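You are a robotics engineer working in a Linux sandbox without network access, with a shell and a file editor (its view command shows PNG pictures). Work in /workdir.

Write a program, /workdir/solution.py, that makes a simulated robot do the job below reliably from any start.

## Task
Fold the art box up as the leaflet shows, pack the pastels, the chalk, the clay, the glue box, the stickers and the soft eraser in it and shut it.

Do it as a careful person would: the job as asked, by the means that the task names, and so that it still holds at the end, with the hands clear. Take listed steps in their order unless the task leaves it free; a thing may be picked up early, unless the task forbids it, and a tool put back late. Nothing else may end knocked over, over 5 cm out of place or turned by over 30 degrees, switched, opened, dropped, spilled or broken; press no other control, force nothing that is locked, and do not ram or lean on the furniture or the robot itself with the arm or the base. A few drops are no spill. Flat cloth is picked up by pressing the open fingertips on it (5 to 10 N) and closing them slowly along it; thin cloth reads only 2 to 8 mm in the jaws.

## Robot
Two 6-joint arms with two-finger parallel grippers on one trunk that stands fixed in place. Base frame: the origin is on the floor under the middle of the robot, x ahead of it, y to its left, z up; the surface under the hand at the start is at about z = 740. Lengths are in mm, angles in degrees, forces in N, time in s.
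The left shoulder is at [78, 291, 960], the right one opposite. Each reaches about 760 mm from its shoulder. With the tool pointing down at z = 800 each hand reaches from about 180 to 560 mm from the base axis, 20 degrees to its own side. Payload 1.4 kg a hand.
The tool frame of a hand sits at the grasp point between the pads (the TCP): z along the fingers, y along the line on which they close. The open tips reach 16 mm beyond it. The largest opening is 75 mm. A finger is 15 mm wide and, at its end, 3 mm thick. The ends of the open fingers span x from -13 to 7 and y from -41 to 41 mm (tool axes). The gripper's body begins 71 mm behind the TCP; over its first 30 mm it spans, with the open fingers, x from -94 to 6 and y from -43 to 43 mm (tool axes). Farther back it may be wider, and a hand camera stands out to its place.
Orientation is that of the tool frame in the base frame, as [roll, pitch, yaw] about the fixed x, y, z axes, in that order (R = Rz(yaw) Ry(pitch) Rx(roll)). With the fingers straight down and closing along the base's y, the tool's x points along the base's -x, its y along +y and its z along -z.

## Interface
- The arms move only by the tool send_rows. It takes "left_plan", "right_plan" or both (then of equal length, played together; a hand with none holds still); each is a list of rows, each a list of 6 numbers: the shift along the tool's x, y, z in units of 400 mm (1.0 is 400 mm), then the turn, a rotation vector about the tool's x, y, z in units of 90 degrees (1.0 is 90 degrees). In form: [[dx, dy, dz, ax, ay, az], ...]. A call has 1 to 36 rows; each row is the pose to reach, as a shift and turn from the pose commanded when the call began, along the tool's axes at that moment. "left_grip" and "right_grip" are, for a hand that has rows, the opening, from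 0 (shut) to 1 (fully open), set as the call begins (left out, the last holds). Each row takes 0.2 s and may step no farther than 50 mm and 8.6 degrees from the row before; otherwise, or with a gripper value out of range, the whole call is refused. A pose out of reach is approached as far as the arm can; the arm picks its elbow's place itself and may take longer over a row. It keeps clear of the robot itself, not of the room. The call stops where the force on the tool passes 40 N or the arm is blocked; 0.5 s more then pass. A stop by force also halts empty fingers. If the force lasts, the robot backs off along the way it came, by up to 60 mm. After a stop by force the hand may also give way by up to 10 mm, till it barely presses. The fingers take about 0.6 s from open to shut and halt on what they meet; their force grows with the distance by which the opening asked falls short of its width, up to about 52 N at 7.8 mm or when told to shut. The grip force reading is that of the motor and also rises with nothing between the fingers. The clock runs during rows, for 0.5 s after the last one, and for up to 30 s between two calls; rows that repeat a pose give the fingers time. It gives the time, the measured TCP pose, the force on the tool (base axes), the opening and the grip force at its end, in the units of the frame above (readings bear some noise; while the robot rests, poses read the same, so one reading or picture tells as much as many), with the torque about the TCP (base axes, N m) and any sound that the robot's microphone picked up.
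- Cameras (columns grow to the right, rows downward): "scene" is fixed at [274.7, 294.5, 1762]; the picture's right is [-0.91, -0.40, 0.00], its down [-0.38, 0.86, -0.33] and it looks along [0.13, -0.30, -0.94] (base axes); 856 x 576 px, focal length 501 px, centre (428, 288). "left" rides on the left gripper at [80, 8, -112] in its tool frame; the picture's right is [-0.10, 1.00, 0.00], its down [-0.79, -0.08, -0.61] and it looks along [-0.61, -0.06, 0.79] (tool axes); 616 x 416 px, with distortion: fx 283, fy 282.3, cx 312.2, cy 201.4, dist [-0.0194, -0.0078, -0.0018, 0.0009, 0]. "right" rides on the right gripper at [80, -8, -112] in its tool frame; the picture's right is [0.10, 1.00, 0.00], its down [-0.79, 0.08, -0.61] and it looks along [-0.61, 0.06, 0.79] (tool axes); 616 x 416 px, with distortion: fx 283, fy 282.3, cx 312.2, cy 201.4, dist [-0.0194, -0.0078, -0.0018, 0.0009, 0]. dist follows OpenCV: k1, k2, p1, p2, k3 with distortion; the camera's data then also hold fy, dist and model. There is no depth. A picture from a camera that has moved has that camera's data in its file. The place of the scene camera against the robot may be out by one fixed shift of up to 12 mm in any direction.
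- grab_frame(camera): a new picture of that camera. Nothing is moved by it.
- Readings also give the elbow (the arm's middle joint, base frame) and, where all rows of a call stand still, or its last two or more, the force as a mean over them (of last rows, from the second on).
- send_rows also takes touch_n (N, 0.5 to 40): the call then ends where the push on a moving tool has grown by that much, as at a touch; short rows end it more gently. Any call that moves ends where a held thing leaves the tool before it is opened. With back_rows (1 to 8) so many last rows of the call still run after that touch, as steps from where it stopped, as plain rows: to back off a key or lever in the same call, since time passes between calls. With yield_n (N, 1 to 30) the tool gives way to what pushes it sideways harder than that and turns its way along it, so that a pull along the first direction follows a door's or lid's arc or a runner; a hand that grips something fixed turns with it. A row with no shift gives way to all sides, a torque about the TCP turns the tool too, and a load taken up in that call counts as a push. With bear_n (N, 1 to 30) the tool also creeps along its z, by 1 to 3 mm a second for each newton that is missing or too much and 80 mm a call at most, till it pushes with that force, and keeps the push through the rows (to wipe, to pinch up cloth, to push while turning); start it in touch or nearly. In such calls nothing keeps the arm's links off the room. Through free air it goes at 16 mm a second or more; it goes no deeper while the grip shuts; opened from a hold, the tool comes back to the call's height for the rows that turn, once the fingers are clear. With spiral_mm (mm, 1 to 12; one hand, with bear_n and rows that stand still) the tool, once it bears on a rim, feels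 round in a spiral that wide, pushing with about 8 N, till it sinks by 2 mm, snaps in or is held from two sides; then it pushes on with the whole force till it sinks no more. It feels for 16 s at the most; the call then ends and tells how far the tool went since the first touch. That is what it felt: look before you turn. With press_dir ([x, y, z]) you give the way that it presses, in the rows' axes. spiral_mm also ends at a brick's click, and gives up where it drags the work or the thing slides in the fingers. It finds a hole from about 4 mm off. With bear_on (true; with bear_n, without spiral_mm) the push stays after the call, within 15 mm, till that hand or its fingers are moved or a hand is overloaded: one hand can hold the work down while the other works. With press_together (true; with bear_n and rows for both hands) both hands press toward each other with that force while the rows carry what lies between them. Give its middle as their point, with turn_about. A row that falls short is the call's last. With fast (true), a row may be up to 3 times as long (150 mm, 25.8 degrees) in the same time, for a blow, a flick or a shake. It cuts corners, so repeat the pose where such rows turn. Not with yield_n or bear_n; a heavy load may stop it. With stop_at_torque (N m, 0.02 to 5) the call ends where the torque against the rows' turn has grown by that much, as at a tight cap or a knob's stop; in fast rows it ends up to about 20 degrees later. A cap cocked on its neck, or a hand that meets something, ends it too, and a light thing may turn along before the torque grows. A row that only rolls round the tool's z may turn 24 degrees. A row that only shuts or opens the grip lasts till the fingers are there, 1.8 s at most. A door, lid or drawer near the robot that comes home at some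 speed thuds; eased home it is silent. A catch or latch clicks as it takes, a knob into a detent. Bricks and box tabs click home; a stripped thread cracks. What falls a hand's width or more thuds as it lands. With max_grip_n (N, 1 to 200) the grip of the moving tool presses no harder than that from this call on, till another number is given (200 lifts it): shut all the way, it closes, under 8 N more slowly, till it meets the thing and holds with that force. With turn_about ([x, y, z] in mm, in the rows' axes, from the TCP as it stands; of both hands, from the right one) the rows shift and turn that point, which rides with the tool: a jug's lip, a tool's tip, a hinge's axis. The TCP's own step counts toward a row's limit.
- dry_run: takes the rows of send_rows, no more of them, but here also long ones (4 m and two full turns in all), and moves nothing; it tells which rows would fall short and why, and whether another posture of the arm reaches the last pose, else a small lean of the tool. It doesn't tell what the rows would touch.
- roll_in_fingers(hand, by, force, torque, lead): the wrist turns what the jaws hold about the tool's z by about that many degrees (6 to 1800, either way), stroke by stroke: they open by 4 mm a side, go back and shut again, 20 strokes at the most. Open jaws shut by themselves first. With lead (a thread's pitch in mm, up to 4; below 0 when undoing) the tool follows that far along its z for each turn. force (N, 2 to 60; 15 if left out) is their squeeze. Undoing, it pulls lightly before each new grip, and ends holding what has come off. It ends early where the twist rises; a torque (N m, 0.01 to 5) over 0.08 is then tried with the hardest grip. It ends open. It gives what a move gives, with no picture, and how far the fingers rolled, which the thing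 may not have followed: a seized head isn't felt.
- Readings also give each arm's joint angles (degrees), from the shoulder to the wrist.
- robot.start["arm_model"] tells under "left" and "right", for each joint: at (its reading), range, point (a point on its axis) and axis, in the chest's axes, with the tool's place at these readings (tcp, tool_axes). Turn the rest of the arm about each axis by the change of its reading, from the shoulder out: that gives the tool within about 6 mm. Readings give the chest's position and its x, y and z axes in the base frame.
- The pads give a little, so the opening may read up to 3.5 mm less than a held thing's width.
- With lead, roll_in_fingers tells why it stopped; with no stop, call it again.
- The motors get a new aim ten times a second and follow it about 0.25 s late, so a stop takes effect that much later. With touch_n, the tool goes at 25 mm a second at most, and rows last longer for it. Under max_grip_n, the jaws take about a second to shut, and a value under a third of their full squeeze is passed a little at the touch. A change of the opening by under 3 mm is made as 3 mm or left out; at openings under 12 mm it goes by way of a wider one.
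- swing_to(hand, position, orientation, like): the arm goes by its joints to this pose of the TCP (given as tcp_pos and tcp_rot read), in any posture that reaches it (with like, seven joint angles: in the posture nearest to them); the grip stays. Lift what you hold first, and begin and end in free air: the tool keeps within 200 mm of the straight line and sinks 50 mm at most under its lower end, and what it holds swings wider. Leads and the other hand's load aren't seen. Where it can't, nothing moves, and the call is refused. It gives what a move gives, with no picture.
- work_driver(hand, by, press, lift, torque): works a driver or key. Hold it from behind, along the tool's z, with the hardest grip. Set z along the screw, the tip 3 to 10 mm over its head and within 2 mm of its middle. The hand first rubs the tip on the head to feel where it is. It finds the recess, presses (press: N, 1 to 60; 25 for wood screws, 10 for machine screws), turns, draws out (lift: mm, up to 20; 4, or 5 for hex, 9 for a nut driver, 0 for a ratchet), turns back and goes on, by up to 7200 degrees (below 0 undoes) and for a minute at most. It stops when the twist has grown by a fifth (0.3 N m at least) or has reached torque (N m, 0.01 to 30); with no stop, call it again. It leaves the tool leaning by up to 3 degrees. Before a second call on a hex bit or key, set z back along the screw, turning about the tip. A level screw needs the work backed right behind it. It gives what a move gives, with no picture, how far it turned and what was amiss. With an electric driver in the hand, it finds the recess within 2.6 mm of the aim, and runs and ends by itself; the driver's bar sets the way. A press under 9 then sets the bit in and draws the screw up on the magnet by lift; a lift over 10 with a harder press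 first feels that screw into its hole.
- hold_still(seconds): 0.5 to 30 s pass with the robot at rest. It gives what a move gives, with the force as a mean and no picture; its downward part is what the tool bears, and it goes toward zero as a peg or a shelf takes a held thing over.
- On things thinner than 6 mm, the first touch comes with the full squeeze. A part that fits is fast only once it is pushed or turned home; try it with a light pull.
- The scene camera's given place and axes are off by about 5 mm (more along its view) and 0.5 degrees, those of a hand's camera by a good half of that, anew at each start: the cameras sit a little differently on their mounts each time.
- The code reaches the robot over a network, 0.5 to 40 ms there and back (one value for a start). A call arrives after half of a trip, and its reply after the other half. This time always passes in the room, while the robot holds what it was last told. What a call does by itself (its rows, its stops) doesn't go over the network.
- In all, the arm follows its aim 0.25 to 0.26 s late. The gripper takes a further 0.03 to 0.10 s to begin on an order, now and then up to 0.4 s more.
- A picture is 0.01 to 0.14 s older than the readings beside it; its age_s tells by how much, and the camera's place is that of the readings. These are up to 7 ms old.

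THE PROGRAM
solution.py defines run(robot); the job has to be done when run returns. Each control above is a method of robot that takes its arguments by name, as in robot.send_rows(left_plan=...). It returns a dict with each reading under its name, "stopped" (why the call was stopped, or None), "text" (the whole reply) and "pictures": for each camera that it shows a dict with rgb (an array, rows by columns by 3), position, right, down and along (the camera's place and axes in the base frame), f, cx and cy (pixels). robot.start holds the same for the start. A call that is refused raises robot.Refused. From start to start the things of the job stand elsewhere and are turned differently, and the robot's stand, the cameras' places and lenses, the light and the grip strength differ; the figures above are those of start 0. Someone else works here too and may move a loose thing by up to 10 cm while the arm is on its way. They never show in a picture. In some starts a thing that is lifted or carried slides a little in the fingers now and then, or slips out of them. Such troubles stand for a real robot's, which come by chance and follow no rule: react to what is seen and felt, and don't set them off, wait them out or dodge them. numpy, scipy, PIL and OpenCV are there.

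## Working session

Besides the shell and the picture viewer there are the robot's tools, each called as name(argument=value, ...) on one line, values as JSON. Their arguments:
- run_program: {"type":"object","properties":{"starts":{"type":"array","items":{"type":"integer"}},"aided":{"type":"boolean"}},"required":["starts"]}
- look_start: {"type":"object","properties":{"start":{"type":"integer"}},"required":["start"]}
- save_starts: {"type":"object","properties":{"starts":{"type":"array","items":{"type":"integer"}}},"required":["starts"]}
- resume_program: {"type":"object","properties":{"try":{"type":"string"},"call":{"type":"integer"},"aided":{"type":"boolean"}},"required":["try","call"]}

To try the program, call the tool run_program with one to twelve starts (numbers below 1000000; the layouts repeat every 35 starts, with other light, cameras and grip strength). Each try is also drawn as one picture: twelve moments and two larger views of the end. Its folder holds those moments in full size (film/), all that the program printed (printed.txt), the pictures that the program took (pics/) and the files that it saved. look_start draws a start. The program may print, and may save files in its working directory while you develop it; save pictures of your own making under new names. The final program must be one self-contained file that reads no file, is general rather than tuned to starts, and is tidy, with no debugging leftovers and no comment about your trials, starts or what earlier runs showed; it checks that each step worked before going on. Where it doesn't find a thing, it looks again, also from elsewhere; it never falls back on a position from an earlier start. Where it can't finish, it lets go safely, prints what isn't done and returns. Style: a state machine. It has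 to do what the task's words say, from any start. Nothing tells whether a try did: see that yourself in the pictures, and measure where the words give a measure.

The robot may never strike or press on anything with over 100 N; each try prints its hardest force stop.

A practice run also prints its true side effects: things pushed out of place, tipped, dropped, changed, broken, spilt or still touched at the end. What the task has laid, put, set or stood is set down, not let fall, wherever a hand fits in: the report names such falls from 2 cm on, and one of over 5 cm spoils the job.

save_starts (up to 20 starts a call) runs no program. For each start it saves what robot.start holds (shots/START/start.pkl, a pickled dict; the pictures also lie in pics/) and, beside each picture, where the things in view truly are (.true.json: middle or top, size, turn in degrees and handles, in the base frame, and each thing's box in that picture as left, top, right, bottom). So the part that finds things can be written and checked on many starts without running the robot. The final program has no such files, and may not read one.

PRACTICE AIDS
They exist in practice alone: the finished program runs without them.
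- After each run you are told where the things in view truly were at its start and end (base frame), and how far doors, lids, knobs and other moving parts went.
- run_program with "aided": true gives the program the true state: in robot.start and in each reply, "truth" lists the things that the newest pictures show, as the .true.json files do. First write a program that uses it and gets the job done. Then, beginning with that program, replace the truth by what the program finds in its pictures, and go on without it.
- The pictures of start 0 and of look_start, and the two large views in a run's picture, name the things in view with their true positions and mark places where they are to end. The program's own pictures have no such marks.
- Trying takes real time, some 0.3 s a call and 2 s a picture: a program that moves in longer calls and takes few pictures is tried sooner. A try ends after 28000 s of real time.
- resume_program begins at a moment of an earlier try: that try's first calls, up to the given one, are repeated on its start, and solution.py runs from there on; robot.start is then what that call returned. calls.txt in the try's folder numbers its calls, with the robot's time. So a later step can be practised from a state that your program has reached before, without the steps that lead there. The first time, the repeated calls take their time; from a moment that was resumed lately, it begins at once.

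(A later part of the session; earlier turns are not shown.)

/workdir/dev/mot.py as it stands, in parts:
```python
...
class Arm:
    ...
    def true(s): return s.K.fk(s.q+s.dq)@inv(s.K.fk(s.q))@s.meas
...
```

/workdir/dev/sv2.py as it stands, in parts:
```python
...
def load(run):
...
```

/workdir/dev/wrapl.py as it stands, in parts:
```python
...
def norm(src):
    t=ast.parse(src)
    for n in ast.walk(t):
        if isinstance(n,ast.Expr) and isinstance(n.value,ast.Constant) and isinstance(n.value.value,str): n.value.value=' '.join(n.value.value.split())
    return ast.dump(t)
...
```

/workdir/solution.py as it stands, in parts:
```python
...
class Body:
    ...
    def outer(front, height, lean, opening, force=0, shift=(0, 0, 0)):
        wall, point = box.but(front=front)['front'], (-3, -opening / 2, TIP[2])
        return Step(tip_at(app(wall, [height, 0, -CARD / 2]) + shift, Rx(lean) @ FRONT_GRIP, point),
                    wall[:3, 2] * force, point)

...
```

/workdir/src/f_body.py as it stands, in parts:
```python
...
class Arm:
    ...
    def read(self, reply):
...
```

View /workdir/runs/108_start3052/film.png

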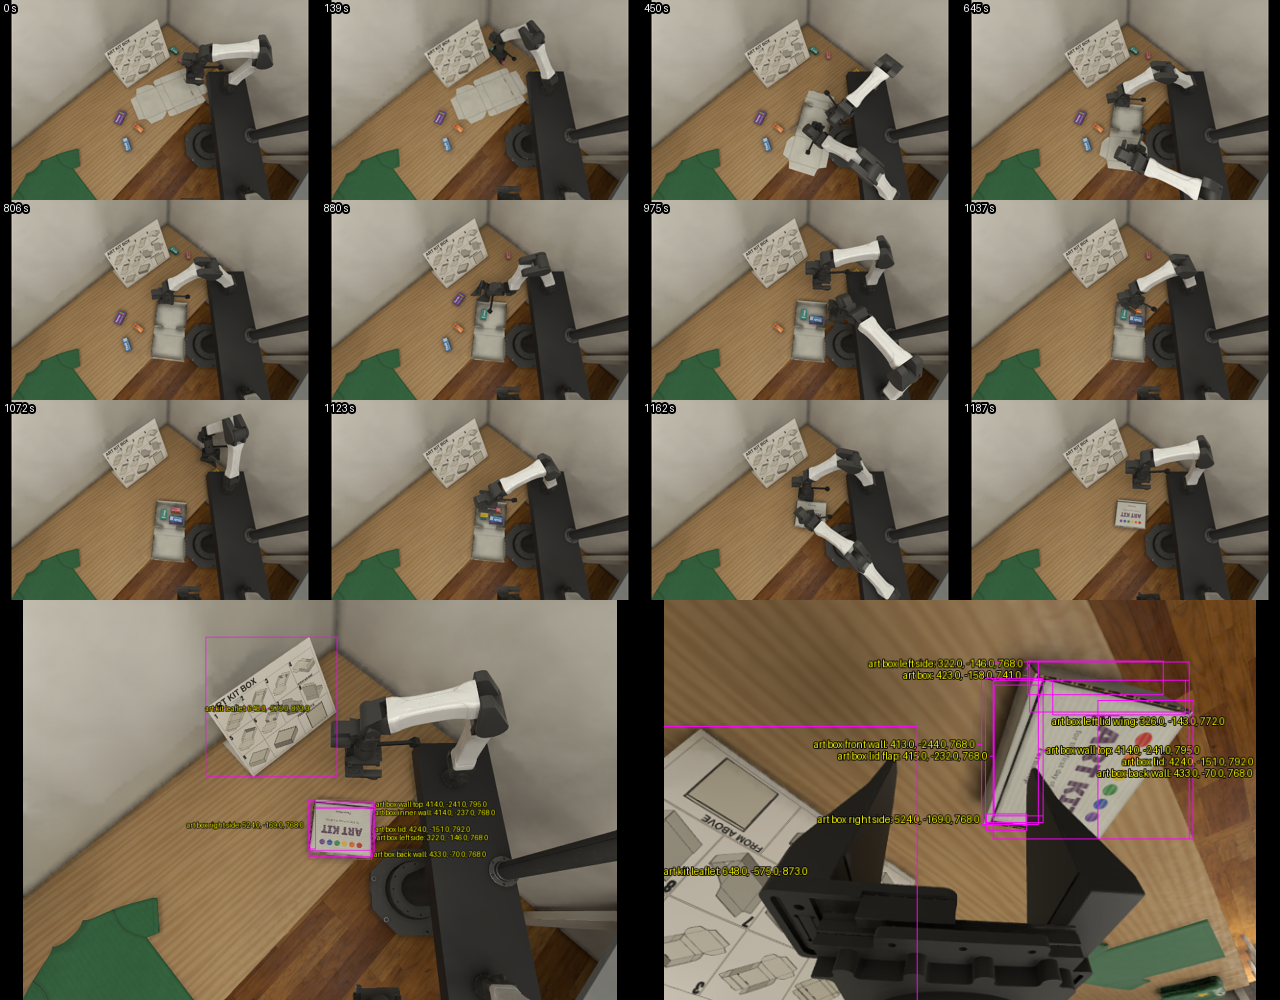

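```bash
cd /workdir; ls shots/7 shots/7/pics; python3 - <<'E'
import json,glob,cv2,numpy as np
n=lambda f:int(f.split('/')[-1].split('_')[0])
for f in glob.glob('shots/7/**/*.true.json',recursive=True):
    s=open(f).read()
    t=json.loads(s)
    if 'leaflet' in s:
        i=s.index('leaflet'); print(f,' '.join(s[i-10:i+300].split()))
# all tries: SIFT matches between the first and last film frames, restricted to bright grey (paper) pixels
sift=cv2.SIFT_create(); bf=cv2.BFMatcher()
for d in sorted(glob.glob('runs/10[678]_start30*')):
    f=sorted(glob.glob(d+'/film/*.png'))
    a,b=cv2.imread(f[0]),cv2.imread(f[-1])
    def kp(im):
        im=cv2.resize(im,None,fx=2,fy=2,interpolation=cv2.INTER_CUBIC)
        h=cv2.cvtColor(cv2.blur(im,(15,15)),cv2.COLOR_BGR2HSV)
        m=((h[...,1]<60)&(h[...,2]>100)).astype(np.uint8)
        return sift.detectAndCompute(cv2.cvtColor(im,cv2.COLOR_BGR2GRAY),m)
    (ka,da),(kb,db)=kp(a),kp(b)
    ms=[m for m,k in bf.knnMatch(da,db,k=2) if m.distance<0.6*k.distance]
    sh=np.array([np.subtract(kb[m.trainIdx].pt,ka[m.queryIdx].pt)/2 for m in ms])
    r=np.linalg.norm(sh,axis=1); r=r[r<25]
    print(d[-4:],len(r),'median %.2f  p90 %.2f px'%(np.median(r),np.percentile(r,90)))
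c=json.load(open(sorted(glob.glob('runs/108_start3052/pics/*scene.json'),key=n)[0]));print(c)
E
```

```text
shots/7:
pics
start.pkl

shots/7/pics:
000_left.json
000_left.png
000_left.true.json
000_right.json
000_right.png
000_right.true.json
000_scene.json
000_scene.png
000_scene.true.json
3024 266 median 2.49  p90 3.62 px
3025 902 median 0.01  p90 0.05 px
3026 370 median 0.01  p90 0.06 px
3027 448 median 0.01  p90 0.08 px
3028 1017 median 0.01  p90 0.05 px
3029 531 median 0.02  p90 0.05 px
3030 332 median 1.72  p90 2.36 px
3031 798 median 0.01  p90 0.05 px
3032 775 median 0.01  p90 0.06 px
3033 1071 median 0.01  p90 0.05 px
3034 707 median 0.01  p90 0.05 px
3035 256 median 5.19  p90 7.81 px
3036 267 median 0.55  p90 0.87 px
3037 529 median 0.01  p90 0.06 px
3038 487 median 0.02  p90 0.07 px
3039 527 median 0.01  p90 0.04 px
3040 1184 median 0.01  p90 0.05 px
3041 944 median 0.01  p90 0.04 px
3042 870 median 0.01  p90 0.05 px
3043 692 median 0.01  p90 0.06 px
3044 859 median 0.01  p90 0.05 px
3045 1084 median 0.01  p90 0.05 px
3046 466 median 0.02  p90 0.06 px
3047 346 median 0.97  p90 1.48 px
3048 264 median 2.51  p90 3.29 px
3049 449 median 0.01  p90 0.06 px
3050 716 median 0.02  p90 0.08 px
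3051 294 median 3.38  p90 4.82 px
3052 155 median 3.23  p90 4.39 px
3053 181 median 0.48  p90 1.87 px
3054 452 median 0.01  p90 0.07 px
3055 1005 median 0.01  p90 0.04 px
3056 520 median 0.01  p90 0.06 px
3057 279 median 3.71  p90 4.91 px
3058 510 median 0.01  p90 0.05 px
{'position': [490.8, 111.8, 1815.0], 'right': [-1.0, 0.007, 0.0], 'down': [0.0066, 0.9441, -0.3297], 'along': [-0.0023, -0.3296, -0.9441], 'f': 453.6, 'cx': 428.0, 'cy': 288.0, 'age_s': 0.111}
```

```bash
cd /workdir; cat > dev/leaf.py <<'E'
"""leaf.py rundir... : when and how far the leaflet moved (scene pictures)"""
import sys,glob,json,cv2,numpy as np
n=lambda f:int(f.split('/')[-1].split('_')[0])
sift=cv2.SIFT_create(); bf=cv2.BFMatcher()
def kp(f):
    im=cv2.imread(f)
    h=cv2.cvtColor(cv2.blur(im,(9,9)),cv2.COLOR_BGR2HSV)
    m=((h[...,1]<70)&(h[...,2]>90)).astype(np.uint8)
    return sift.detectAndCompute(cv2.cvtColor(im,cv2.COLOR_BGR2GRAY),m)
def ground(c,p,z):
    r=np.array(c['along'])+np.outer((p[:,0]-c['cx'])/c['f'],c['right'])+np.outer((p[:,1]-c['cy'])/c['f'],c['down'])
    return np.array(c['position'])+r*((z-c['position'][2])/r[:,2])[:,None]
for d in sys.argv[1:]:
    sc=sorted(glob.glob(d+'/pics/*scene.png'),key=n)
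    c=json.load(open(sc[0][:-3]+'json'))
    ka,da=kp(sc[0]); kz,dz=kp(sc[-1])
    keep=[m.queryIdx for m,k in bf.knnMatch(da,dz,k=2) if m.distance<0.7*k.distance and np.linalg.norm(np.subtract(kz[m.trainIdx].pt,ka[m.queryIdx].pt))<40]
    ka=[ka[i] for i in keep]; da=da[keep]
    last=np.zeros(2); prev=sc[0]; out=[]
    for f in sc[1:]:
        kb,db=kp(f)
        ms=[m for m,k in bf.knnMatch(da,db,k=2) if m.distance<0.7*k.distance]
        if len(ms)<15: continue
        A=np.array([ka[m.queryIdx].pt for m in ms]);B=np.array([kb[m.trainIdx].pt for m in ms])
        sh=np.median((ground(c,B,870)-ground(c,A,870))[:,:2],0)
        if np.linalg.norm(sh-last)>1.0:
            out.append(f'pic {n(prev)}..{n(f)}: {np.round(sh-last,1)}'); last=sh
        prev=f
    print(d,'total %.1f mm'%np.linalg.norm(last),'; '.join(out))
E
python3 dev/leaf.py runs/106_start30{24,30} runs/107_start30{35,36} runs/108_start30{47,48,51,52,53,57}; grep -n -i "leaflet" solution.py | head -40
```

```text
runs/106_start3024 total 6.4 mm pic 100..130: [ 7.2 -1.8]; pic 205..238: [-1.  -0.3]; pic 273..278: [ 1.  -0.1]; pic 325..338: [-1.2  0.2]; pic 410..423: [1.2 0. ]; pic 510..515: [-1.   0.2]
runs/106_start3030 total 5.1 mm pic 81..111: [ 4.7 -1.9]
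runs/107_start3035 total 15.2 mm pic 101..130: [15.1 -1.9]
runs/107_start3036 total 1.5 mm pic 82..112: [ 1.5 -0.3]
runs/108_start3047 total 2.7 mm pic 102..131: [ 2.6 -1. ]
runs/108_start3048 total 10.8 mm pic 121..150: [ 9.1 -6.8]; pic 277..282: [-1.1  0.4]; pic 282..291: [ 1.2 -0.7]; pic 307..312: [-0.9  0.6]; pic 342..347: [ 1.6 -0.6]; pic 377..383: [-0.9  0.4]; pic 394..408: [ 1.6 -0.5]; pic 409..414: [-1.9  0.6]; pic 414..426: [ 2.3 -0.7]; pic 427..432: [-2.4  0.5]; pic 452..464: [ 1.3 -0. ]; pic 465..470: [-1.1  0.3]; pic 470..482: [ 1.2 -0.3]; pic 483..488: [-1.4  0.1]; pic 551..559: [ 1.4 -0.4]; pic 559..564: [-1.4  0.3]
runs/108_start3051 total 0.0 mm 
runs/108_start3052 total 11.4 mm pic 474..489: [10.9 -1.1]; pic 506..509: [0.4 1.1]; pic 509..522: [ 0.1 -1.3]
runs/108_start3053 total 1.1 mm pic 150..178: [1.  0.5]
runs/108_start3057 total 12.4 mm pic 121..150: [12.  -2.9]
844:    LEAN = 0.3  # how far the leaflet leans back for each mm of its height
```

```bash
cd /workdir; cmp solution.py bak/solution_106.py && echo same; ls runs/107_start3035/pics | grep png | sort -n | sed -n 95,135p | tr '\n' ' '; echo; sed -n 828,925p solution.py; cat dev/mont.py
```

```text
same
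341_scene.png 342_left.png 343_right.png 346_scene.png 347_left.png 348_right.png 359_scene.png 360_left.png 361_right.png 364_scene.png 365_left.png 366_right.png 376_scene.png 377_left.png 378_right.png 382_scene.png 383_left.png 384_right.png 387_scene.png 388_left.png 389_right.png 392_left.png 393_scene.png 406_left.png 407_scene.png 408_scene.png 409_left.png 410_right.png 412_left.png 413_scene.png 425_left.png 426_scene.png 427_scene.png 428_left.png 429_right.png 431_left.png 432_scene.png 444_left.png 445_scene.png 446_scene.png 447_left.png 
def find_blank(views):
    """The flat blank, with the cameras calibrated on it; None if the pictures do not bear out any guess."""
    for box in blank_guesses(views)[:4]:
        for view in views:
            view.camera.mount = np.zeros(6)
            if view.camera.arm:
                view.camera.arm.kin = Kinematics(view.camera.arm.side, 0 * ARM_DOUBT)
        for doubt in (10, 6, 3):
            box, sighted = calibrate(box, views, doubt)
        if len(sighted) > 0.6 * len(views):
            return box
    return None


class Table:
    """The table's front edge, the walls round the table and what stands on it."""
    LEAN = 0.3  # how far the leaflet leans back for each mm of its height

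    def __init__(self, views, blank, things):
        wood, seen = from_above([view.only(1) for view in views], (view.like((0, 0), 0.15) for view in views))
        known = footprint(blank, 12)
        for block in things:
            known |= block.room(np.dstack([GRID, np.full(known.shape, block.pose[2, 3])]), 0) < 25
        votes = np.where(known, 0, (wood - 0.45) * np.minimum(seen, 1))
        self.pose = self.front_edge(votes, blank)
        x, y = np.moveaxis(app(inv(self.pose), np.dstack([GRID, 0 * seen]))[..., :2], -1, 0)
        bare = ndimage.binary_opening((wood * seen > 0.6) | (wood > 0.5) | known, np.ones((3, 3))) & (x > 0)
        parts = ndimage.label(bare)[0]
        bare = parts == np.bincount(parts[parts > 0]).argmax()
        self.walls = []
        for across, normal in ((x, (1, 0, 0)), (y, (0, 1, 0)), (-y, (0, -1, 0))):
            end = np.percentile(across[bare], 99.9)
            beyond = (across > end + 10) & (across < end + 40) & (x > 0) & (seen > 0.5)
            if beyond.sum() > 100:
                self.walls.append((self.pose[:3, :3] @ normal, end + self.pose[:3, 3] @ self.pose[:3, :3] @ normal))
        clutter = ndimage.binary_opening(~bare & (x > 60) & (seen > 0.5), np.ones((17, 17)))
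        self.clearance = CELL * np.float32(ndimage.distance_transform_edt(~clutter)
                                           - ndimage.distance_transform_edt(clutter))

    @staticmethod
    def front_edge(votes, blank):
        """The frame, with x into the table, on the line with the most wood behind it and the least before it."""
        near, best = np.linalg.norm(GRID - blank.floor[:2, 3], axis=-1) < 600, (-np.inf, None)
        for yaw in np.arange(-70, 70, 0.5):
            ahead = np.array([cos(yaw), sin(yaw)])
            depths = np.arange(100, max(blank.floor[:2, 3] @ ahead, 200), 2)
            score = np.correlate(np.histogram(GRID[near] @ ahead, depths, weights=votes[near])[0],
                                 np.repeat([-1, 1], 20), 'same')
            if score.max() > best[0]:
                best = score.max(), pose([*depths[score.argmax()] * ahead, TABLE], Rz(yaw))
        return best[1]

    def depth(self, points):
        """How far behind the front edge each point lies."""
        return (points[..., :2] - self.pose[:2, 3]) @ self.pose[:2, 0]

    def top(self):
        """The cells between the front edge and the walls."""
        return np.all([self.depth(GRID) > 10] + [GRID @ normal[:2] < end + 15 for normal, end in self.walls], 0)

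    def crop(self, views, box):
        """The same views without what lies before the table's edge, but for the box."""
        blocks = Block(self.pose @ pose([1003, 0, 0]), (2000, 4000, 1)), Block(up(box.floor, 25), (203, 173, 50))
        return [view.only(np.maximum(*map(view.meets, blocks))) for view in views]

    def room(self, centres, radii):
        cells = np.clip(np.round((centres[..., :2] - GRID[0, 0]) / CELL).astype(int), 0, np.array(GRID.shape[:2]) - 1)
        room = (self.clearance[cells[..., 0], cells[..., 1]]
                + self.LEAN * np.clip(centres[..., 2] - radii - TABLE, 0, 100))
        for normal, end in self.walls:
            room = np.minimum(room, end - centres @ normal)
        return room - radii


COMPASS = np.stack([cos(np.arange(0, 360, 15)), sin(np.arange(0, 360, 15))])


def coloured(view, name):
    """1 for the pixels that have a thing's own colour, full or washed out."""
    hue = np.float32(THINGS[name].hue)
    reach = min(0.55 * np.linalg.norm(hue), 0.55 * np.linalg.norm(hue - CARD_HUE) + 0.05, 0.4)
    return ((view.like(hue, reach) + view.like(0.65 * hue, 0.45 * reach)) * view.free > 0).astype(np.uint8)


def in_sight(view, point, box, blocks):
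    """1 for the pixels in which neither the robot, the box nor one of the blocks hides what lies round a point."""
    eye, hidden = view.pose[:3, 3], np.zeros(view.free.shape, np.uint8)
    shapes = [box.corners(name) for name in NAMES if app(inv(box[name]), [eye, point])[:, 2].prod() < 0]
    for block in blocks:
        local = app(inv(block.pose), [eye, point]) / block.size
        if not ((local.min(0) > 0.5) | (local.max(0) < -0.5)).any():
            shapes.append(block.corners())
    for corners in shapes:
        if app(inv(view.pose), corners)[:, 2].min() > 20:
            cv2.fillConvexPoly(hidden, cv2.convexHull(view.project(corners).astype(np.int32)), 1)
    return view.unhidden * (1 - hidden)


import sys,glob,cv2,numpy as np
d=sys.argv[1]; ims=[]
for n in sys.argv[2:]:
    f=glob.glob(f'{d}/pics/{int(n):03d}_*.png')[0]; im=cv2.imread(f)
    if 'scene' in f: im=im[100:500,150:742]
    im=cv2.resize(im,(520,351),interpolation=cv2.INTER_AREA); cv2.putText(im,f.split('/')[-1],(4,20),0,0.7,(0,0,255),2); ims.append(im)
while len(ims)%3: ims.append(ims[0]*0)
cv2.imwrite('/tmp/m.png',np.vstack([np.hstack(ims[i:i+3]) for i in range(0,len(ims),3)]))
```

```bash
cd /workdir; grep -nE "^class |^def |    def " solution.py | sed -n 1,400p | awk -F: '$1>780' | cut -c1-130
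```

```text
789:def from_above(views, images, height=0):
799:def footprint(box, margin=0):
808:def blank_guesses(views):
828:def find_blank(views):
842:class Table:
846:    def __init__(self, views, blank, things):
868:    def front_edge(votes, blank):
880:    def depth(self, points):
884:    def top(self):
888:    def crop(self, views, box):
893:    def room(self, centres, radii):
905:def coloured(view, name):
912:def in_sight(view, point, box, blocks):
929:def patch_round(view, mask, point, length):
945:def fit_thing(size, patches, point, box, blocks):
959:    def lying(x, size):
962:    def misses(x, size):
980:def lies_flat(block, blocks):
988:def has_left(name, block, views):
994:def cells_near(block, reach):
998:def colour_spots(views, masks, where, height):
1007:def find_thing(name, views, box, blocks=(), where=True, height=10):
1028:class Trouble(Exception):
1032:class NoWay(Trouble):
1036:class Step(namedtuple('Step', 'pose force point', defaults=((0, 0, 0), TIP))):
1039:    def moved(self, T):
1043:def steps(path, T=np.eye(4)):
1049:class Arm:
1055:    def __init__(self, side, mirror=1):
1062:    def read(self, reply):
1071:    def reflect(self, T):
1076:    def pose(self):
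1080:    def solve(self, poses):
1083:    def trunk_room(self, q):
1087:    def posture(self, T):
1094:    def pushing(self, q, force, point=TIP):
1101:    def command_for(self, step):
1105:class Body:
1111:    def __init__(self, robot):
1115:    def reset(self, mirror):
1120:    def note(self, reply):
1127:    def other(self, arm):
1130:    def see(self, camera):
1136:    def anchor(self, arm, command=None):
1144:    def room(self, arm, q, opening, box=None, other=None, touching=(), skip=()):
1175:    def margin(self, arm, poses, opening, box=None, other=None, touching=PANELS, skip=()):
1185:    def route(self, arm, goal, opening, skip=0):
1193:        def raised(q, level):
1223:    def travel(self, arm, goal, opening=None):
1240:    def go(self, paths, openings=(), **options):
1248:    def grip(self, arm, opening, wait=3, **options):
1251:    def play(self, commands, openings, stride=25, turn=8, wait=0, **options):
1299:def placed(box):
1308:def poses_of(path):
1312:def hand_down(heading=0, pitch=0, roll=0, spin=0):
1317:def press_path(x, y, R, force):
1331:def hook_path(edge, reach, stages):
1338:    def at(lift, lean, roll, heading, push, across, advance, height=0):
1349:def front_hook_path(along):
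1359:def about_far(angle):
1364:def turned_up(grip, angle):
1370:def far_press_ways():
1379:def carry_path(start, end, slip=0):
1388:def side_push_paths(box, side):
1393:    def turned(angle):
1398:    def by_edge(angle, turn, height, clear=0, force=0):
1404:    def by_face(angle, force=0, u=42, n=-CARD / 2):
1423:def roll_paths(box):
1430:    def inner(front, roll, lean, opening, force=0, shift=(0, 0, 0)):
1434:    def outer(front, height, lean, opening, force=0, shift=(0, 0, 0)):
1454:def clamp_step(depth, lean=0, force=0, y=-83.2):
1465:def course(box, farthest, rest, floor=None):
1467:    def toward(first, angles, part):
1476:def let_go_at(farthest):
1481:def tilted(floor, angle):
1486:def fold_way(panel, grip, worth, states):
1493:def ear_ways(box, ear, ends=(146, 140, 100, 85, 70)):
1505:def sweep_way(box, ear, lean, camera):
1523:def sweep_ways(box, ear):
1536:def lid_step(box, heading, back, lid, along, clear, lean, force):
1542:def horn_step(lean, depth=8, push=0, press=0):
1548:def closing_ways(box):
1568:def tray_ways(along):
1582:def low_sweep(along):
1593:def grasps(size):
1615:def stretch(arm, points):
1620:def pokes(arm, points, pitch, spin, turn):
1628:def handle_on(block, way):
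1634:def pull_along(poses, force):
1638:def drag_path(poses, force):
1651:class Lost(Trouble):
1655:class Lookout(Body):
1660:    def rest(self, arm):
1665:    def look_round(self, stations):
1679:    def look_at_blank(self, arm, count=5):
1699:    def look(self, doubt=ON_TABLE, earlier=(), **ranges):
1719:    def notice_moves(self, views):
1732:    def seek_box(self):
1738:    def vantage(self, arm, middle, sights, shun, roam=0):
1751:        def worth(T):
1763:    def face_panels(self, arm, ranges, shun=()):
1767:        def sights(view):
1775:    def face_thing(self, arm, name, block, shun=()):
1779:        def sights(view):
1785:    def look_at_gap(self, views):
1796:        def sights(view):
1807:    def inspect(self, arm, doubt=ON_TABLE, **ranges):
1819:    def things(self, but=None):
1822:    def find_near(self, name, before, views, looks):
1837:    def check_spots(self, name, views, where):
1843:    def search(self, names, views, rounds, where):
1863:    def find_again(self, name, views=(), looks=0):
1874:    def survey(self):
1898:class Worker(Lookout):
1904:    def follow(self, arm, path, opening=None, **options):
1908:    def follow_both(self, left_path, right_path, openings=(), **options):
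1912:    def approach(self, arm, path, opening):
1915:    def lift_off(self, arm, height=60):
1918:    def hold_down(self, arm, path, opening):
1923:    def hook(self, arm, path):
1930:    def settle(self, arm, T):
1938:    def drag(self, paths, checks=()):
1953:    def drag_margin(self, arm, poses, force):
1958:    def best_pokes(self, arm, floors, rows):
1960:        def flat_under(spot):
1980:    def plan_drag(self, place):
1997:    def drag_box(self, floors, poses, force):
2002:    def hold_floor(self, place, leeway=(35, 8)):
2014:    def hold_front(self):
2026:    def release_front(self):
2032:    def room_for(self, box, fixed_only=False):
2037:    def leeway(self, box):
2043:    def places(self, wanted=None):
2060:    def best_way(self, arm, ways, places=None):
2066:        def free(k):
2097:    def choose(self, arm, ways, wanted=None):
2114:    def present(self, place):
2124:    def slip_over(self, arm, grip):
2128:    def fold(self, arm, panel, ways, dwell=0):
2141:        def both(states):
2156:    def sweep(self, arm, way):
2169:class Mover(Worker):
2172:    def __init__(self, robot):
2176:    def thing_margin(self, arm, poses, opening, name):
2182:    def plan_move(self, name, targets, block=None):
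2189:            def margins(poses, openings, height):
2202:    def can_lift(self, name):
2205:    def slides(self, name):
2222:    def plan_draw(self, name, targets, tries):
2229:        def awkward(block):
2232:        def strain(stance):
2236:        def stances(arm):
2245:        def ways(arm, shifts):
2267:    def relays(self, name, targets):
2280:    def hover(self, arm, T, opening):
2289:    def still_there(self, arm, name, T):
2299:    def check_neighbours(self, name):
2306:    def draw(self, name, arm, end, poses):
2314:    def grasp(self, name, arm, grasp):
2333:    def riders(self, name):
2339:    def bring_nearer(self, name, targets):
2350:    def pick(self, name, targets):
2362:    def move_thing(self, name, targets):
2378:    def free_spots(self, name, boxes):
2401:    def park(self, name, boxes):
2405:    def let_go(self, arm):
2474:class Job(Mover):
2482:    def __init__(self, robot):
2486:    def step(self, state):
2498:    def free_hands(self):
2506:    def recover(self):
2523:    def give_up(self):
2530:    def in_the_way(self, floors, margin=14):
2536:    def passing(self, stops):
2540:    def can_drag(self, stops):
2550:    def plan_stops(self, start):
2559:        def cost(stops):
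2567:    def work_places(self, along):
2593:    def cramping(self, place, along):
2599:    def plan_work(self):
2622:    def clear_away(self, names, floors=()):
2630:    def off_edge(self, point, margin):
2634:    def hooking(self, floor, margin):
2643:    def creased(self):
2647:    def drag_blank(self):
2666:    def hook_side(self):
2690:    def carry_blank(self):
2707:    def hold_tray(self):
2717:    def raise_sides(self):
2731:    def front_ears(self):
2740:    def raise_front(self):
2754:    def roll_front(self):
2764:    def press_wall(self, y, force):
2770:    def lock_front(self):
2795:    def back_ears(self):
2805:    def raise_lid(self):
2816:    def fold_wings(self):
2831:    def fold_flap(self):
2840:    def set_box(self):
2857:    def slots(self, name, spare=False):
2876:    def inside(self, block, margin=0):
2884:    def packed(self, name):
2890:    def unpacked(self):
2893:    def pack(self):
2919:    def lower_lid(self):
2941:    def tuck_flap(self):
2951:    def press_lid(self):
2964:    def check_lid(self):
2987:def run(robot):
```

```bash
cd /workdir; sed -n 1144,1184p solution.py; sed -n 1312,1422p solution.py; sed -n 2032,2043p solution.py; sed -n 2567,2731p solution.py; python3 dev/mont.py runs/107_start3035 101 104 110 116 122 126 128 130 133
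```

```text
    def room(self, arm, q, opening, box=None, other=None, touching=(), skip=()):
        """The least room round the arm in each posture.

        The fingers may meet the panels in touching, and with the floor the table; what is in skip does not count.
        """
        centres, radii = arm.kin.balls(q, opening)
        hand = slice(FINGER_BALLS, len(radii) - 12)
        own = np.linalg.norm(centres[..., hand, None, :] - centres[..., None, -3:, :],
                             axis=-1) - radii[hand, None] - radii[-3:] - 5
        centres, radii = centres[..., :-1, :], radii[:-1]
        if arm.load is not None:
            T = arm.kin.forward(q) @ arm.load.pose
            length, width, height = arm.load.size
            spots = np.array([(x * (length - height) / 2, y * (width - height) / 2, 0)
                              for x in (-1, -0.33, 0.33, 1) for y in (-1, 1)])
            held = spots @ np.swapaxes(T[..., :3, :3], -1, -2) + T[..., None, :3, 3]
            centres, radii = np.concatenate([centres, held], -2), np.r_[radii, np.full(len(spots), height * 0.6)]
        room = clear_of_trunk(centres, radii + 12)
        if 'partner' not in skip:
            partner = self.other(arm)
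            others, other_radii = partner.kin.balls(partner.q if other is None else other, partner.opening)
            squares = (centres ** 2).sum(-1)[..., None] + (others ** 2).sum(-1) - 2 * centres @ others.T
            room = np.minimum(room, (np.sqrt(np.maximum(squares, 0)) - 1.25 * other_radii).min(-1) - 1.25 * radii - 4)
        for name, block in self.blocks.items():
            if name not in skip:
                room = np.minimum(room, block.room(centres, radii))
        if (box or self.box) is not None:
            room = np.minimum(room, (box or self.box).room(centres, radii, skip, touching))
        height = (centres[..., 2] - radii - TABLE)[..., FINGER_BALLS * ('floor' in touching):]
        return np.min([room.min(-1), height.min(-1), own.min((-1, -2))], 0)

    def margin(self, arm, poses, opening, box=None, other=None, touching=PANELS, skip=()):
        """For each pose the least of the joints' slack and the room round the arm; below 0 it will not do."""
        q, margin = arm.solve(np.asarray(poses))
        reached = margin > 0
        if reached.any():
            room = self.room(arm, q[reached], np.broadcast_to(opening, margin.shape)[reached],
                             box, other, touching, skip)
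            margin[reached] = np.minimum(margin[reached], room)
        return margin

def hand_down(heading=0, pitch=0, roll=0, spin=0):
    """Fingers down with the camera looking along heading; pitch tips them ahead and roll to the left."""
    return Rz(heading) @ Ry(-pitch) @ Rx(roll) @ Rz(spin) @ FRONT_GRIP


def press_path(x, y, R, force):
    """The fingertips come down on the card and hold it on the table."""
    T = tip_at([x, y, CARD / 2], R)
    return [Step(up(T, 40)), Step(up(T, 8)), Step(T), Step(T, (0, 0, -force))]


HOOK_OPENING = 40
# lift of the card, lean, roll and heading of the hand, push along the card and across it, advance under the card
HOOK_SIDE = ((4, 8, -4, 8, 4.5, 0.5, 0), (4, 8, 25, 8, 4.5, 0.5, 0), (7, 18, 25, -3, 4.5, 0.7, 0),
             (15, 22, 25, -3, 4, 1, 3), (22, 35, 28, 0, 2, 1.5, 10), (25, 42, 28, 0, 0, 1.5, 28))
HOOK_FRONT = ((7, 8, -4, 8, 7, 1.5, 0), (7, 8, 25, 8, 7, 1.5, 0), (11, 18, 25, -3, 7, 2, 0), (22, 25, 20, -3, 5, 3, 5),
              (40, 30, 10, 0, 2, 3, 14), (65, 20, 0, 0, 0, 3, 18), (92, 0, 0, 0, 0, 3, 20))


def hook_path(edge, reach, stages):
    """One fingertip comes down beside an edge that lies on the table, bears on it, lifts it and slips under it.

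    The frame edge lies on the table with x into the card, which turns about a crease that is reach away.
    """
    corner = (-7.3, -HOOK_OPENING / 2, TIP[2])

    def at(lift, lean, roll, heading, push, across, advance, height=0):
        R = Rz(heading) @ Ry(-lean) @ Rx(-roll) @ aim(DOWN, [0, 1, 0])
        radius = reach - advance
        T = tip_at([reach - radius * cos(lift), 0, radius * sin(lift) + height], R, corner)
        return Step(T, Ry(lift) @ [push, 0, across], corner).moved(edge)

    flat = (0, 8, -4, 8)
    return [at(*flat, 0, 0, -10, 35), at(*flat, 0, 0, -8, 10), at(*flat, 0, 0, -8), at(*flat, 0, -3, -8),
            at(*flat, 0, -3, 0), at(*flat, stages[0][4], -3, 0)] + [at(*stage) for stage in stages]


def front_hook_path(along):
    return hook_path(pose([along, -196.6, -CARD / 2], Rz(90)), 110, HOOK_FRONT)


SIDE_EDGE = pose([-154.3, 15, -CARD / 2])
SIDE_HOOK = hook_path(SIDE_EDGE, 255.8, HOOK_SIDE)
SIDE_GRIP = pinch(24, -15, -28, -1)
CENTRING = pose([0, -18, 0])  # takes the middle of the jaws to the card that the hooking finger carries


def about_far(angle):
    """The motion that turns the blank up about the far side's crease."""
    return about([101.5, 0, 0], Ry(angle))


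def turned_up(grip, angle):
    """The hand that holds the near side, with the blank turned up farther by an angle; the hand turns less."""
    return tip_at(app(about_far(angle) @ grip, TIP), Ry(angle / 3) @ grip[:3, :3])


@functools.cache
def far_press_ways():
    """The right hand's ways to hold the far side down while the left turns the blank up."""
    states = [Box(about_far(angle), {'far': angle}) for angle in (0, 0, 25, 47)]
    hook = [SIDE_HOOK[0].pose, SIDE_HOOK[7].pose, SIDE_HOOK[-1].pose, turned_up(SIDE_HOOK[-1].pose @ CENTRING, 27)]
    return [Way(-pitch / 6 - abs(spin) / 30, states,
                press_path(126, -65, hand_down(heading, pitch, 0, spin), 18), [0] * 4, hook)
            for pitch, heading, spin in itertools.product((30, 38, 46, 54), (85, 65, 45, 25), range(-75, 76, 25))]


def carry_path(start, end, slip=0):
    """The hand drags the blank between two places by its near side and folds that; its grip may be off by slip."""
    stages = [(0, 75, 45), (0.25, 79, 41), (0.5, 83, 37), (0.75, 87, 33), (1, 90, 30), (1, 90, -2)]
    stages += [(1, angle, -3) for angle in (100, 110, 118)] + [(1, angle, -1) for angle in (105, 90, 72)]
    path = [up(Box(blend(start, end, part), {'near': angle})['near'] @ pose([slip, 0, 0]) @ SIDE_GRIP, height)
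            for part, angle, height in stages]
    return path + [path[-1] @ pose([0, 0, -50])]


def side_push_paths(box, side):
    """One finger raises a side by its edge, then pushes it far over so that it springs back upright."""
    box, out = placed(box), 1 if side == 'far' else -1
    start, opening = box.angles[side], 40

    def turned(angle):
        return (box.but(**{side: angle})[side] @ pinch(0, 0, -28 * out, -out))[:3, :3]

    finger = opening / 2 * np.sign(turned(90)[0, 1] * out)

    def by_edge(angle, turn, height, clear=0, force=0):
        R, edge = turned(turn), app(box.but(**{side: angle})[side], [52.8, -20 * out, 0])
        point = (-3, finger, TIP[2] + (edge[2] + CARD / 2 - height) / R[2, 2])
        return Step(tip_at(edge + [clear * out, 0, 0], R, point),
                    (-force * sin(turn) * out, 0, force * cos(turn)), point)

    def by_face(angle, force=0, u=42, n=-CARD / 2):
        face, point = box.but(**{side: angle})[side], (5, finger, TIP[2])
        return Step(tip_at(app(face, [u, -15 * out, n]), turned(90), point), face[:3, 2] * force, point)

    if start < 40:
        begin = by_edge(start, 80, 6, 10)
        way = [Step(up(begin.pose, 70)), begin, by_edge(start, 80, 5, 0, 2), by_edge(35, 80, 10, 0, 6),
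               by_edge(50, 80, 17, 0, 8), by_edge(70, 85, 24, 0, 7), by_edge(88, 90, 32, 0, 6), by_face(100, 6, 34),
               by_face(112, 6, 34), by_face(95, 2, 34), by_edge(75, 90, 34), by_edge(58, 90, 34, 6)]
        start = 58
    else:
        begin = by_edge(start, 90, 34, 12)
        way = [Step(up(begin.pose, 45)), begin]
    way += [by_edge(min(start, 80), 90, 36), by_edge(80, 90, 42, 0, 1.5)]
    way += [by_face(*stage) for stage in ((92, 2.5), (105, 4), (120, 5.5), (135, 6.5), (145, 11), (155, 17), (165, 21))]
    back = [by_face(*stage) for stage in ((150, 8), (135, 3), (120, 2), (105, 1), (92, 0))]
    return way, back + [by_face(84, n=-5), Step(up(by_face(84, n=-8).pose, 45))]


    def room_for(self, box, fixed_only=False):
        """The least room round a box."""
        rim = rim_of(box)[::4]
        return min(block.room(rim, 0).min() for block in [TRUNK, self.table] + ([] if fixed_only else self.things()))

    def leeway(self, box):
        """What it is worth that a box leaves room round itself, and over each thing for a hand."""
        rim = rim_of(box)[::4]
        rooms = [block.room(rim * [1, 1, 0] + [0, 0, block.pose[2, 3]], 0).min() for block in self.things()]
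        return min(self.room_for(box), 40) / 5 + sum(min(room - 60, 0) / 4 for room in rooms)

    def places(self, wanted=None):
    def work_places(self, along):
        """The places (worth, pose, things in the way, along) for making the tray, with its front hooked at along."""
        table, choices = self.table, tray_ways(along)
        places = np.array([on_table(*p)
                           for p in itertools.product(range(370, 476, 15), range(-194, 63, 16), range(-40, 1, 5))])
        slack = self.left.solve(places[:, None] @ np.array(carry_path(np.eye(4), np.eye(4))))[1].min(1)
        for ways in choices:
            places, slack = places[slack > 2], slack[slack > 2]
            slack = np.minimum(slack, np.max([self.right.solve(places[:, None] @ poses_of(way.path))[1].min(1)
                                              for way in ways], 0))
        rim = rim_of(placed(self.box))[::3]
        for place, worth in zip(places[slack > 2], np.minimum(slack[slack > 2], 7)):
            dragged = np.vstack([app(blend(self.box.floor, place, part), rim) for part in (0.25, 0.5, 0.75, 1)])
            room = min(table.room(dragged[-len(rim):], -10).min(),
                       table.depth(app(place, [(-10, -87, 0), (-10, 87, 0), (along - 20, -215, 0)])).min())
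            overhang = max(-table.depth(app(place, [(-101, -87, 0), (-101, 87, 0)])).min(), 0)
            if room > 12:
                rooms = {name: block.room(dragged, 0).min() for name, block in self.blocks.items() if name in THINGS}
                crowded = {name for name in rooms if rooms[name] < 22}.union(self.cramping(place, along))
                room = min([room, 36] + [rooms[name] for name in rooms if name not in crowded])
                tight = (max(270 - app(place, [-101, -87, 0])[0], 0)
                         + max(45 - table.depth(app(place, [0, 84, 0])), 0) / 2)
                worth += (room / 6 - overhang / 10 - tight / 2 - along / 30
                          - gap(place, WORK_PLACE) @ [0.04, 0.2] - 4 * len(crowded))
                yield worth, place, crowded, along

    def cramping(self, place, along):
        """The things that would be in the right hand's way as it makes the tray at a place."""
        low = low_sweep(along)
        return [name for name in THINGS if name in self.blocks
                and self.blocks[name].room(app(place, low[:, :3]), low[:, 3]).min() < 14]

    def plan_work(self):
        """Chooses where the blank is to be hooked and where the tray is to be made, and clears that place."""
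        for arm in (self.left, self.right):
            self.rest(arm)
            self.grip(arm, OPEN)
        places = sorted((option for along in FRONT_HOOKS for option in self.work_places(along)),
                        key=lambda option: -option[0])
        for _, self.place, crowded, self.along in places[:120]:
            cleared = copy.copy(self)
            cleared.box = self.box.but(self.place)
            cleared.blocks = {name: block for name, block in self.blocks.items() if name not in crowded}
            if all(cleared.best_way(self.right, ways) for ways in tray_ways(self.along)[::-1]):
                starts = [(shift, pose(shift * self.table.pose[:3, 0]) @ self.place) for shift in range(-36, 49, 12)]
                ease, start = max(((cleared.hooking(start, 23) - abs(shift) / 8, start)
                                   for shift, start in starts), key=lambda pair: pair[0])
                if ease > -np.inf:
                    self.stops = self.plan_stops(start)
                    names = [name for name in THINGS if name in self.in_the_way(self.passing(self.stops), 22)
                             + self.cramping(self.place, self.along)]
                    self.clear_away(names)
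                    return 'drag_blank'
        raise Trouble('there is no room to fold the box')

    def clear_away(self, names, floors=()):
        """Puts things aside, out of the box's way through these places and to its work place."""
        floors = [self.box.floor, *floors, *self.passing(self.stops), self.place, self.place @ pose([0, -70, 0])]
        boxes = [self.box.but(floor) for floor in floors]
        while names:
            name, *names = sorted(names, key=lambda name: not self.plan_move(name, self.free_spots(name, boxes)))
            self.park(name, boxes)

    def off_edge(self, point, margin):
        """Whether a fingertip that hooks card at a point comes down well on the table or else well beside it."""
        return abs(self.table.depth(point) - 5) > margin

    def hooking(self, floor, margin):
        """How easily the hands can take the blank up at a place and carry it to the work place; -inf if not at all."""
        there = copy.copy(self)
        there.box = self.box.but(floor)
        if (self.off_edge(app(floor, SIDE_EDGE[:3, 3]), margin) and there.room_for(there.box) > -8
                and there.margin(self.left, carry_path(floor, self.place), 20, skip=[*PANELS, 'partner']).min() > 2):
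            return (there.best_way(self.right, far_press_ways()) or [-np.inf])[0]
        return -np.inf

    def creased(self):
        """Whether both sides stand far enough off the table for a finger to raise them."""
        return self.box.angles['far'] > 8 and self.box.angles['near'] > 40

    def drag_blank(self):
        """Draws the flat blank to where it is to be hooked."""
        for arm in (self.left, self.right):
            self.rest(arm)
        self.look(2.5 * ON_TABLE)
        if self.creased():
            return 'raise_sides'
        if (gap(self.box.floor, self.stops[-1]) < NEARLY).all() and self.hooking(self.box.floor, 11) > -np.inf:
            self.stops = self.stops[-1:]
            return 'hook_side'
        if len(self.stops) > 1 and (gap(self.box.floor, self.stops[0]) < NEARLY).all():
            self.stops.pop(0)
        floors, poses = self.plan_drag(self.stops[0])
        if self.in_the_way(floors[1:], 5):
            self.clear_away(self.in_the_way(floors[1:], 5), floors)
        else:
            self.drag_box(floors, poses, min(7 + self.visits['drag_blank'], 12))
        return 'drag_blank'

    def hook_side(self):
        """The right hand holds the far side down; the left turns the blank up by the near side, which creases both."""
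        left, right = self.left, self.right
        self.hold_down(right, self.choose(right, far_press_ways()).path, 0)
        if self.box.angles['near'] < 50:
            self.hook(left, SIDE_HOOK)
            self.go({left: left.pose @ CENTRING}, {left: 0}, stride=5, wait=4, max_grip_n=200)
        else:
            self.slip_over(left, self.box['near'] @ SIDE_GRIP)
            self.grip(left, 0, max_grip_n=200)
            self.follow(left, [Box(about_far(turn), {'near': angle})['near'] @ SIDE_GRIP
                               for turn, angle in ((10, 48), (23, 26))], stride=10)
        if left.opening < 1:
            raise Trouble('the near side is not in the jaws')
        grip = inv(self.box.floor) @ left.pose
        self.follow(left, [turned_up(grip, turn) for turn in (7, 14, 21, 27)], wait=1)
        self.follow(left, [turned_up(grip, turn) for turn in (21, 14, 9)])
        self.lift_off(right, 30)
        flat = self.box.but(far=22, near=25)
        self.box = flat.but(flat.floor @ about_far(30))
        self.rest(right)
        self.box = flat
        return 'carry_blank'

    def carry_blank(self):
        """Sets the blank down in its place and folds the near side over."""
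        left, ends = self.left, (self.box.floor, self.place @ pose([-9, 0, 0]))
        path = carry_path(*ends)
        self.go({left: path[0]})
        self.go({left: path[1:5] + [up(path[5], 20)]}, turn=5)
        self.go({left: path[5]}, stride=4, wait=1)
        path = carry_path(*ends, np.clip(left.pose[2, 3] - path[5][2, 3] - 4, 0, 15))
        self.go({left: path[6:9]}, wait=1)
        self.go({left: path[9:-1]}, wait=1)
        self.grip(left, 30, 4)
        self.box = self.box.but(self.place, near=60, far=18)
        self.go({left: path[-1]})
        self.approach(left, FLOOR_PRESS, OPEN)
        self.inspect(self.right, 2.5 * ON_TABLE, near=(30, 90), far=(0, 40))
        return 'raise_sides' if self.creased() else 'drag_blank'

    def hold_tray(self):
        """Holds the floor down, after putting aside any thing that has been moved into the way."""
        names = list(self.strays.intersection(self.cramping(self.place, self.along)
                                              + self.in_the_way([self.place], 10)))
        self.strays = frozenset()
        if names:
            self.free_hands()
            self.clear_away(names)
        self.hold_floor(self.place)

    def raise_sides(self):
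        self.hold_tray()
        side = next((side for side in ('far', 'near') if self.box.angles[side] < 80), None)
        if side is None:
            return 'front_ears'
        way, back = side_push_paths(self.box, side)
        self.approach(self.right, way, 40)
        self.follow(self.right, way[1], wait=1)
        self.follow(self.right, way[2:], stride=8, wait=2)
        self.follow(self.right, back, stride=8)
        self.box = self.box.but(**{side: 89, side + '_front_ear': -38, side + '_back_ear': -38})
        self.inspect(self.right, **{side: (20, 110), side + '_front_ear': (-60, 10)})
        return 'raise_sides'

    def front_ears(self):Traceback (most recent call last):
  File "/workdir/dev/mont.py", line 4, in <module>
    f=glob.glob(f'{d}/pics/{int(n):03d}_*.png')[0]; im=cv2.imread(f)
      ~~~~~~~~~~~~~~~~~~~~~~~~~~~~~~~~~~~~~~~~~^^^
IndexError: list index out of range
```

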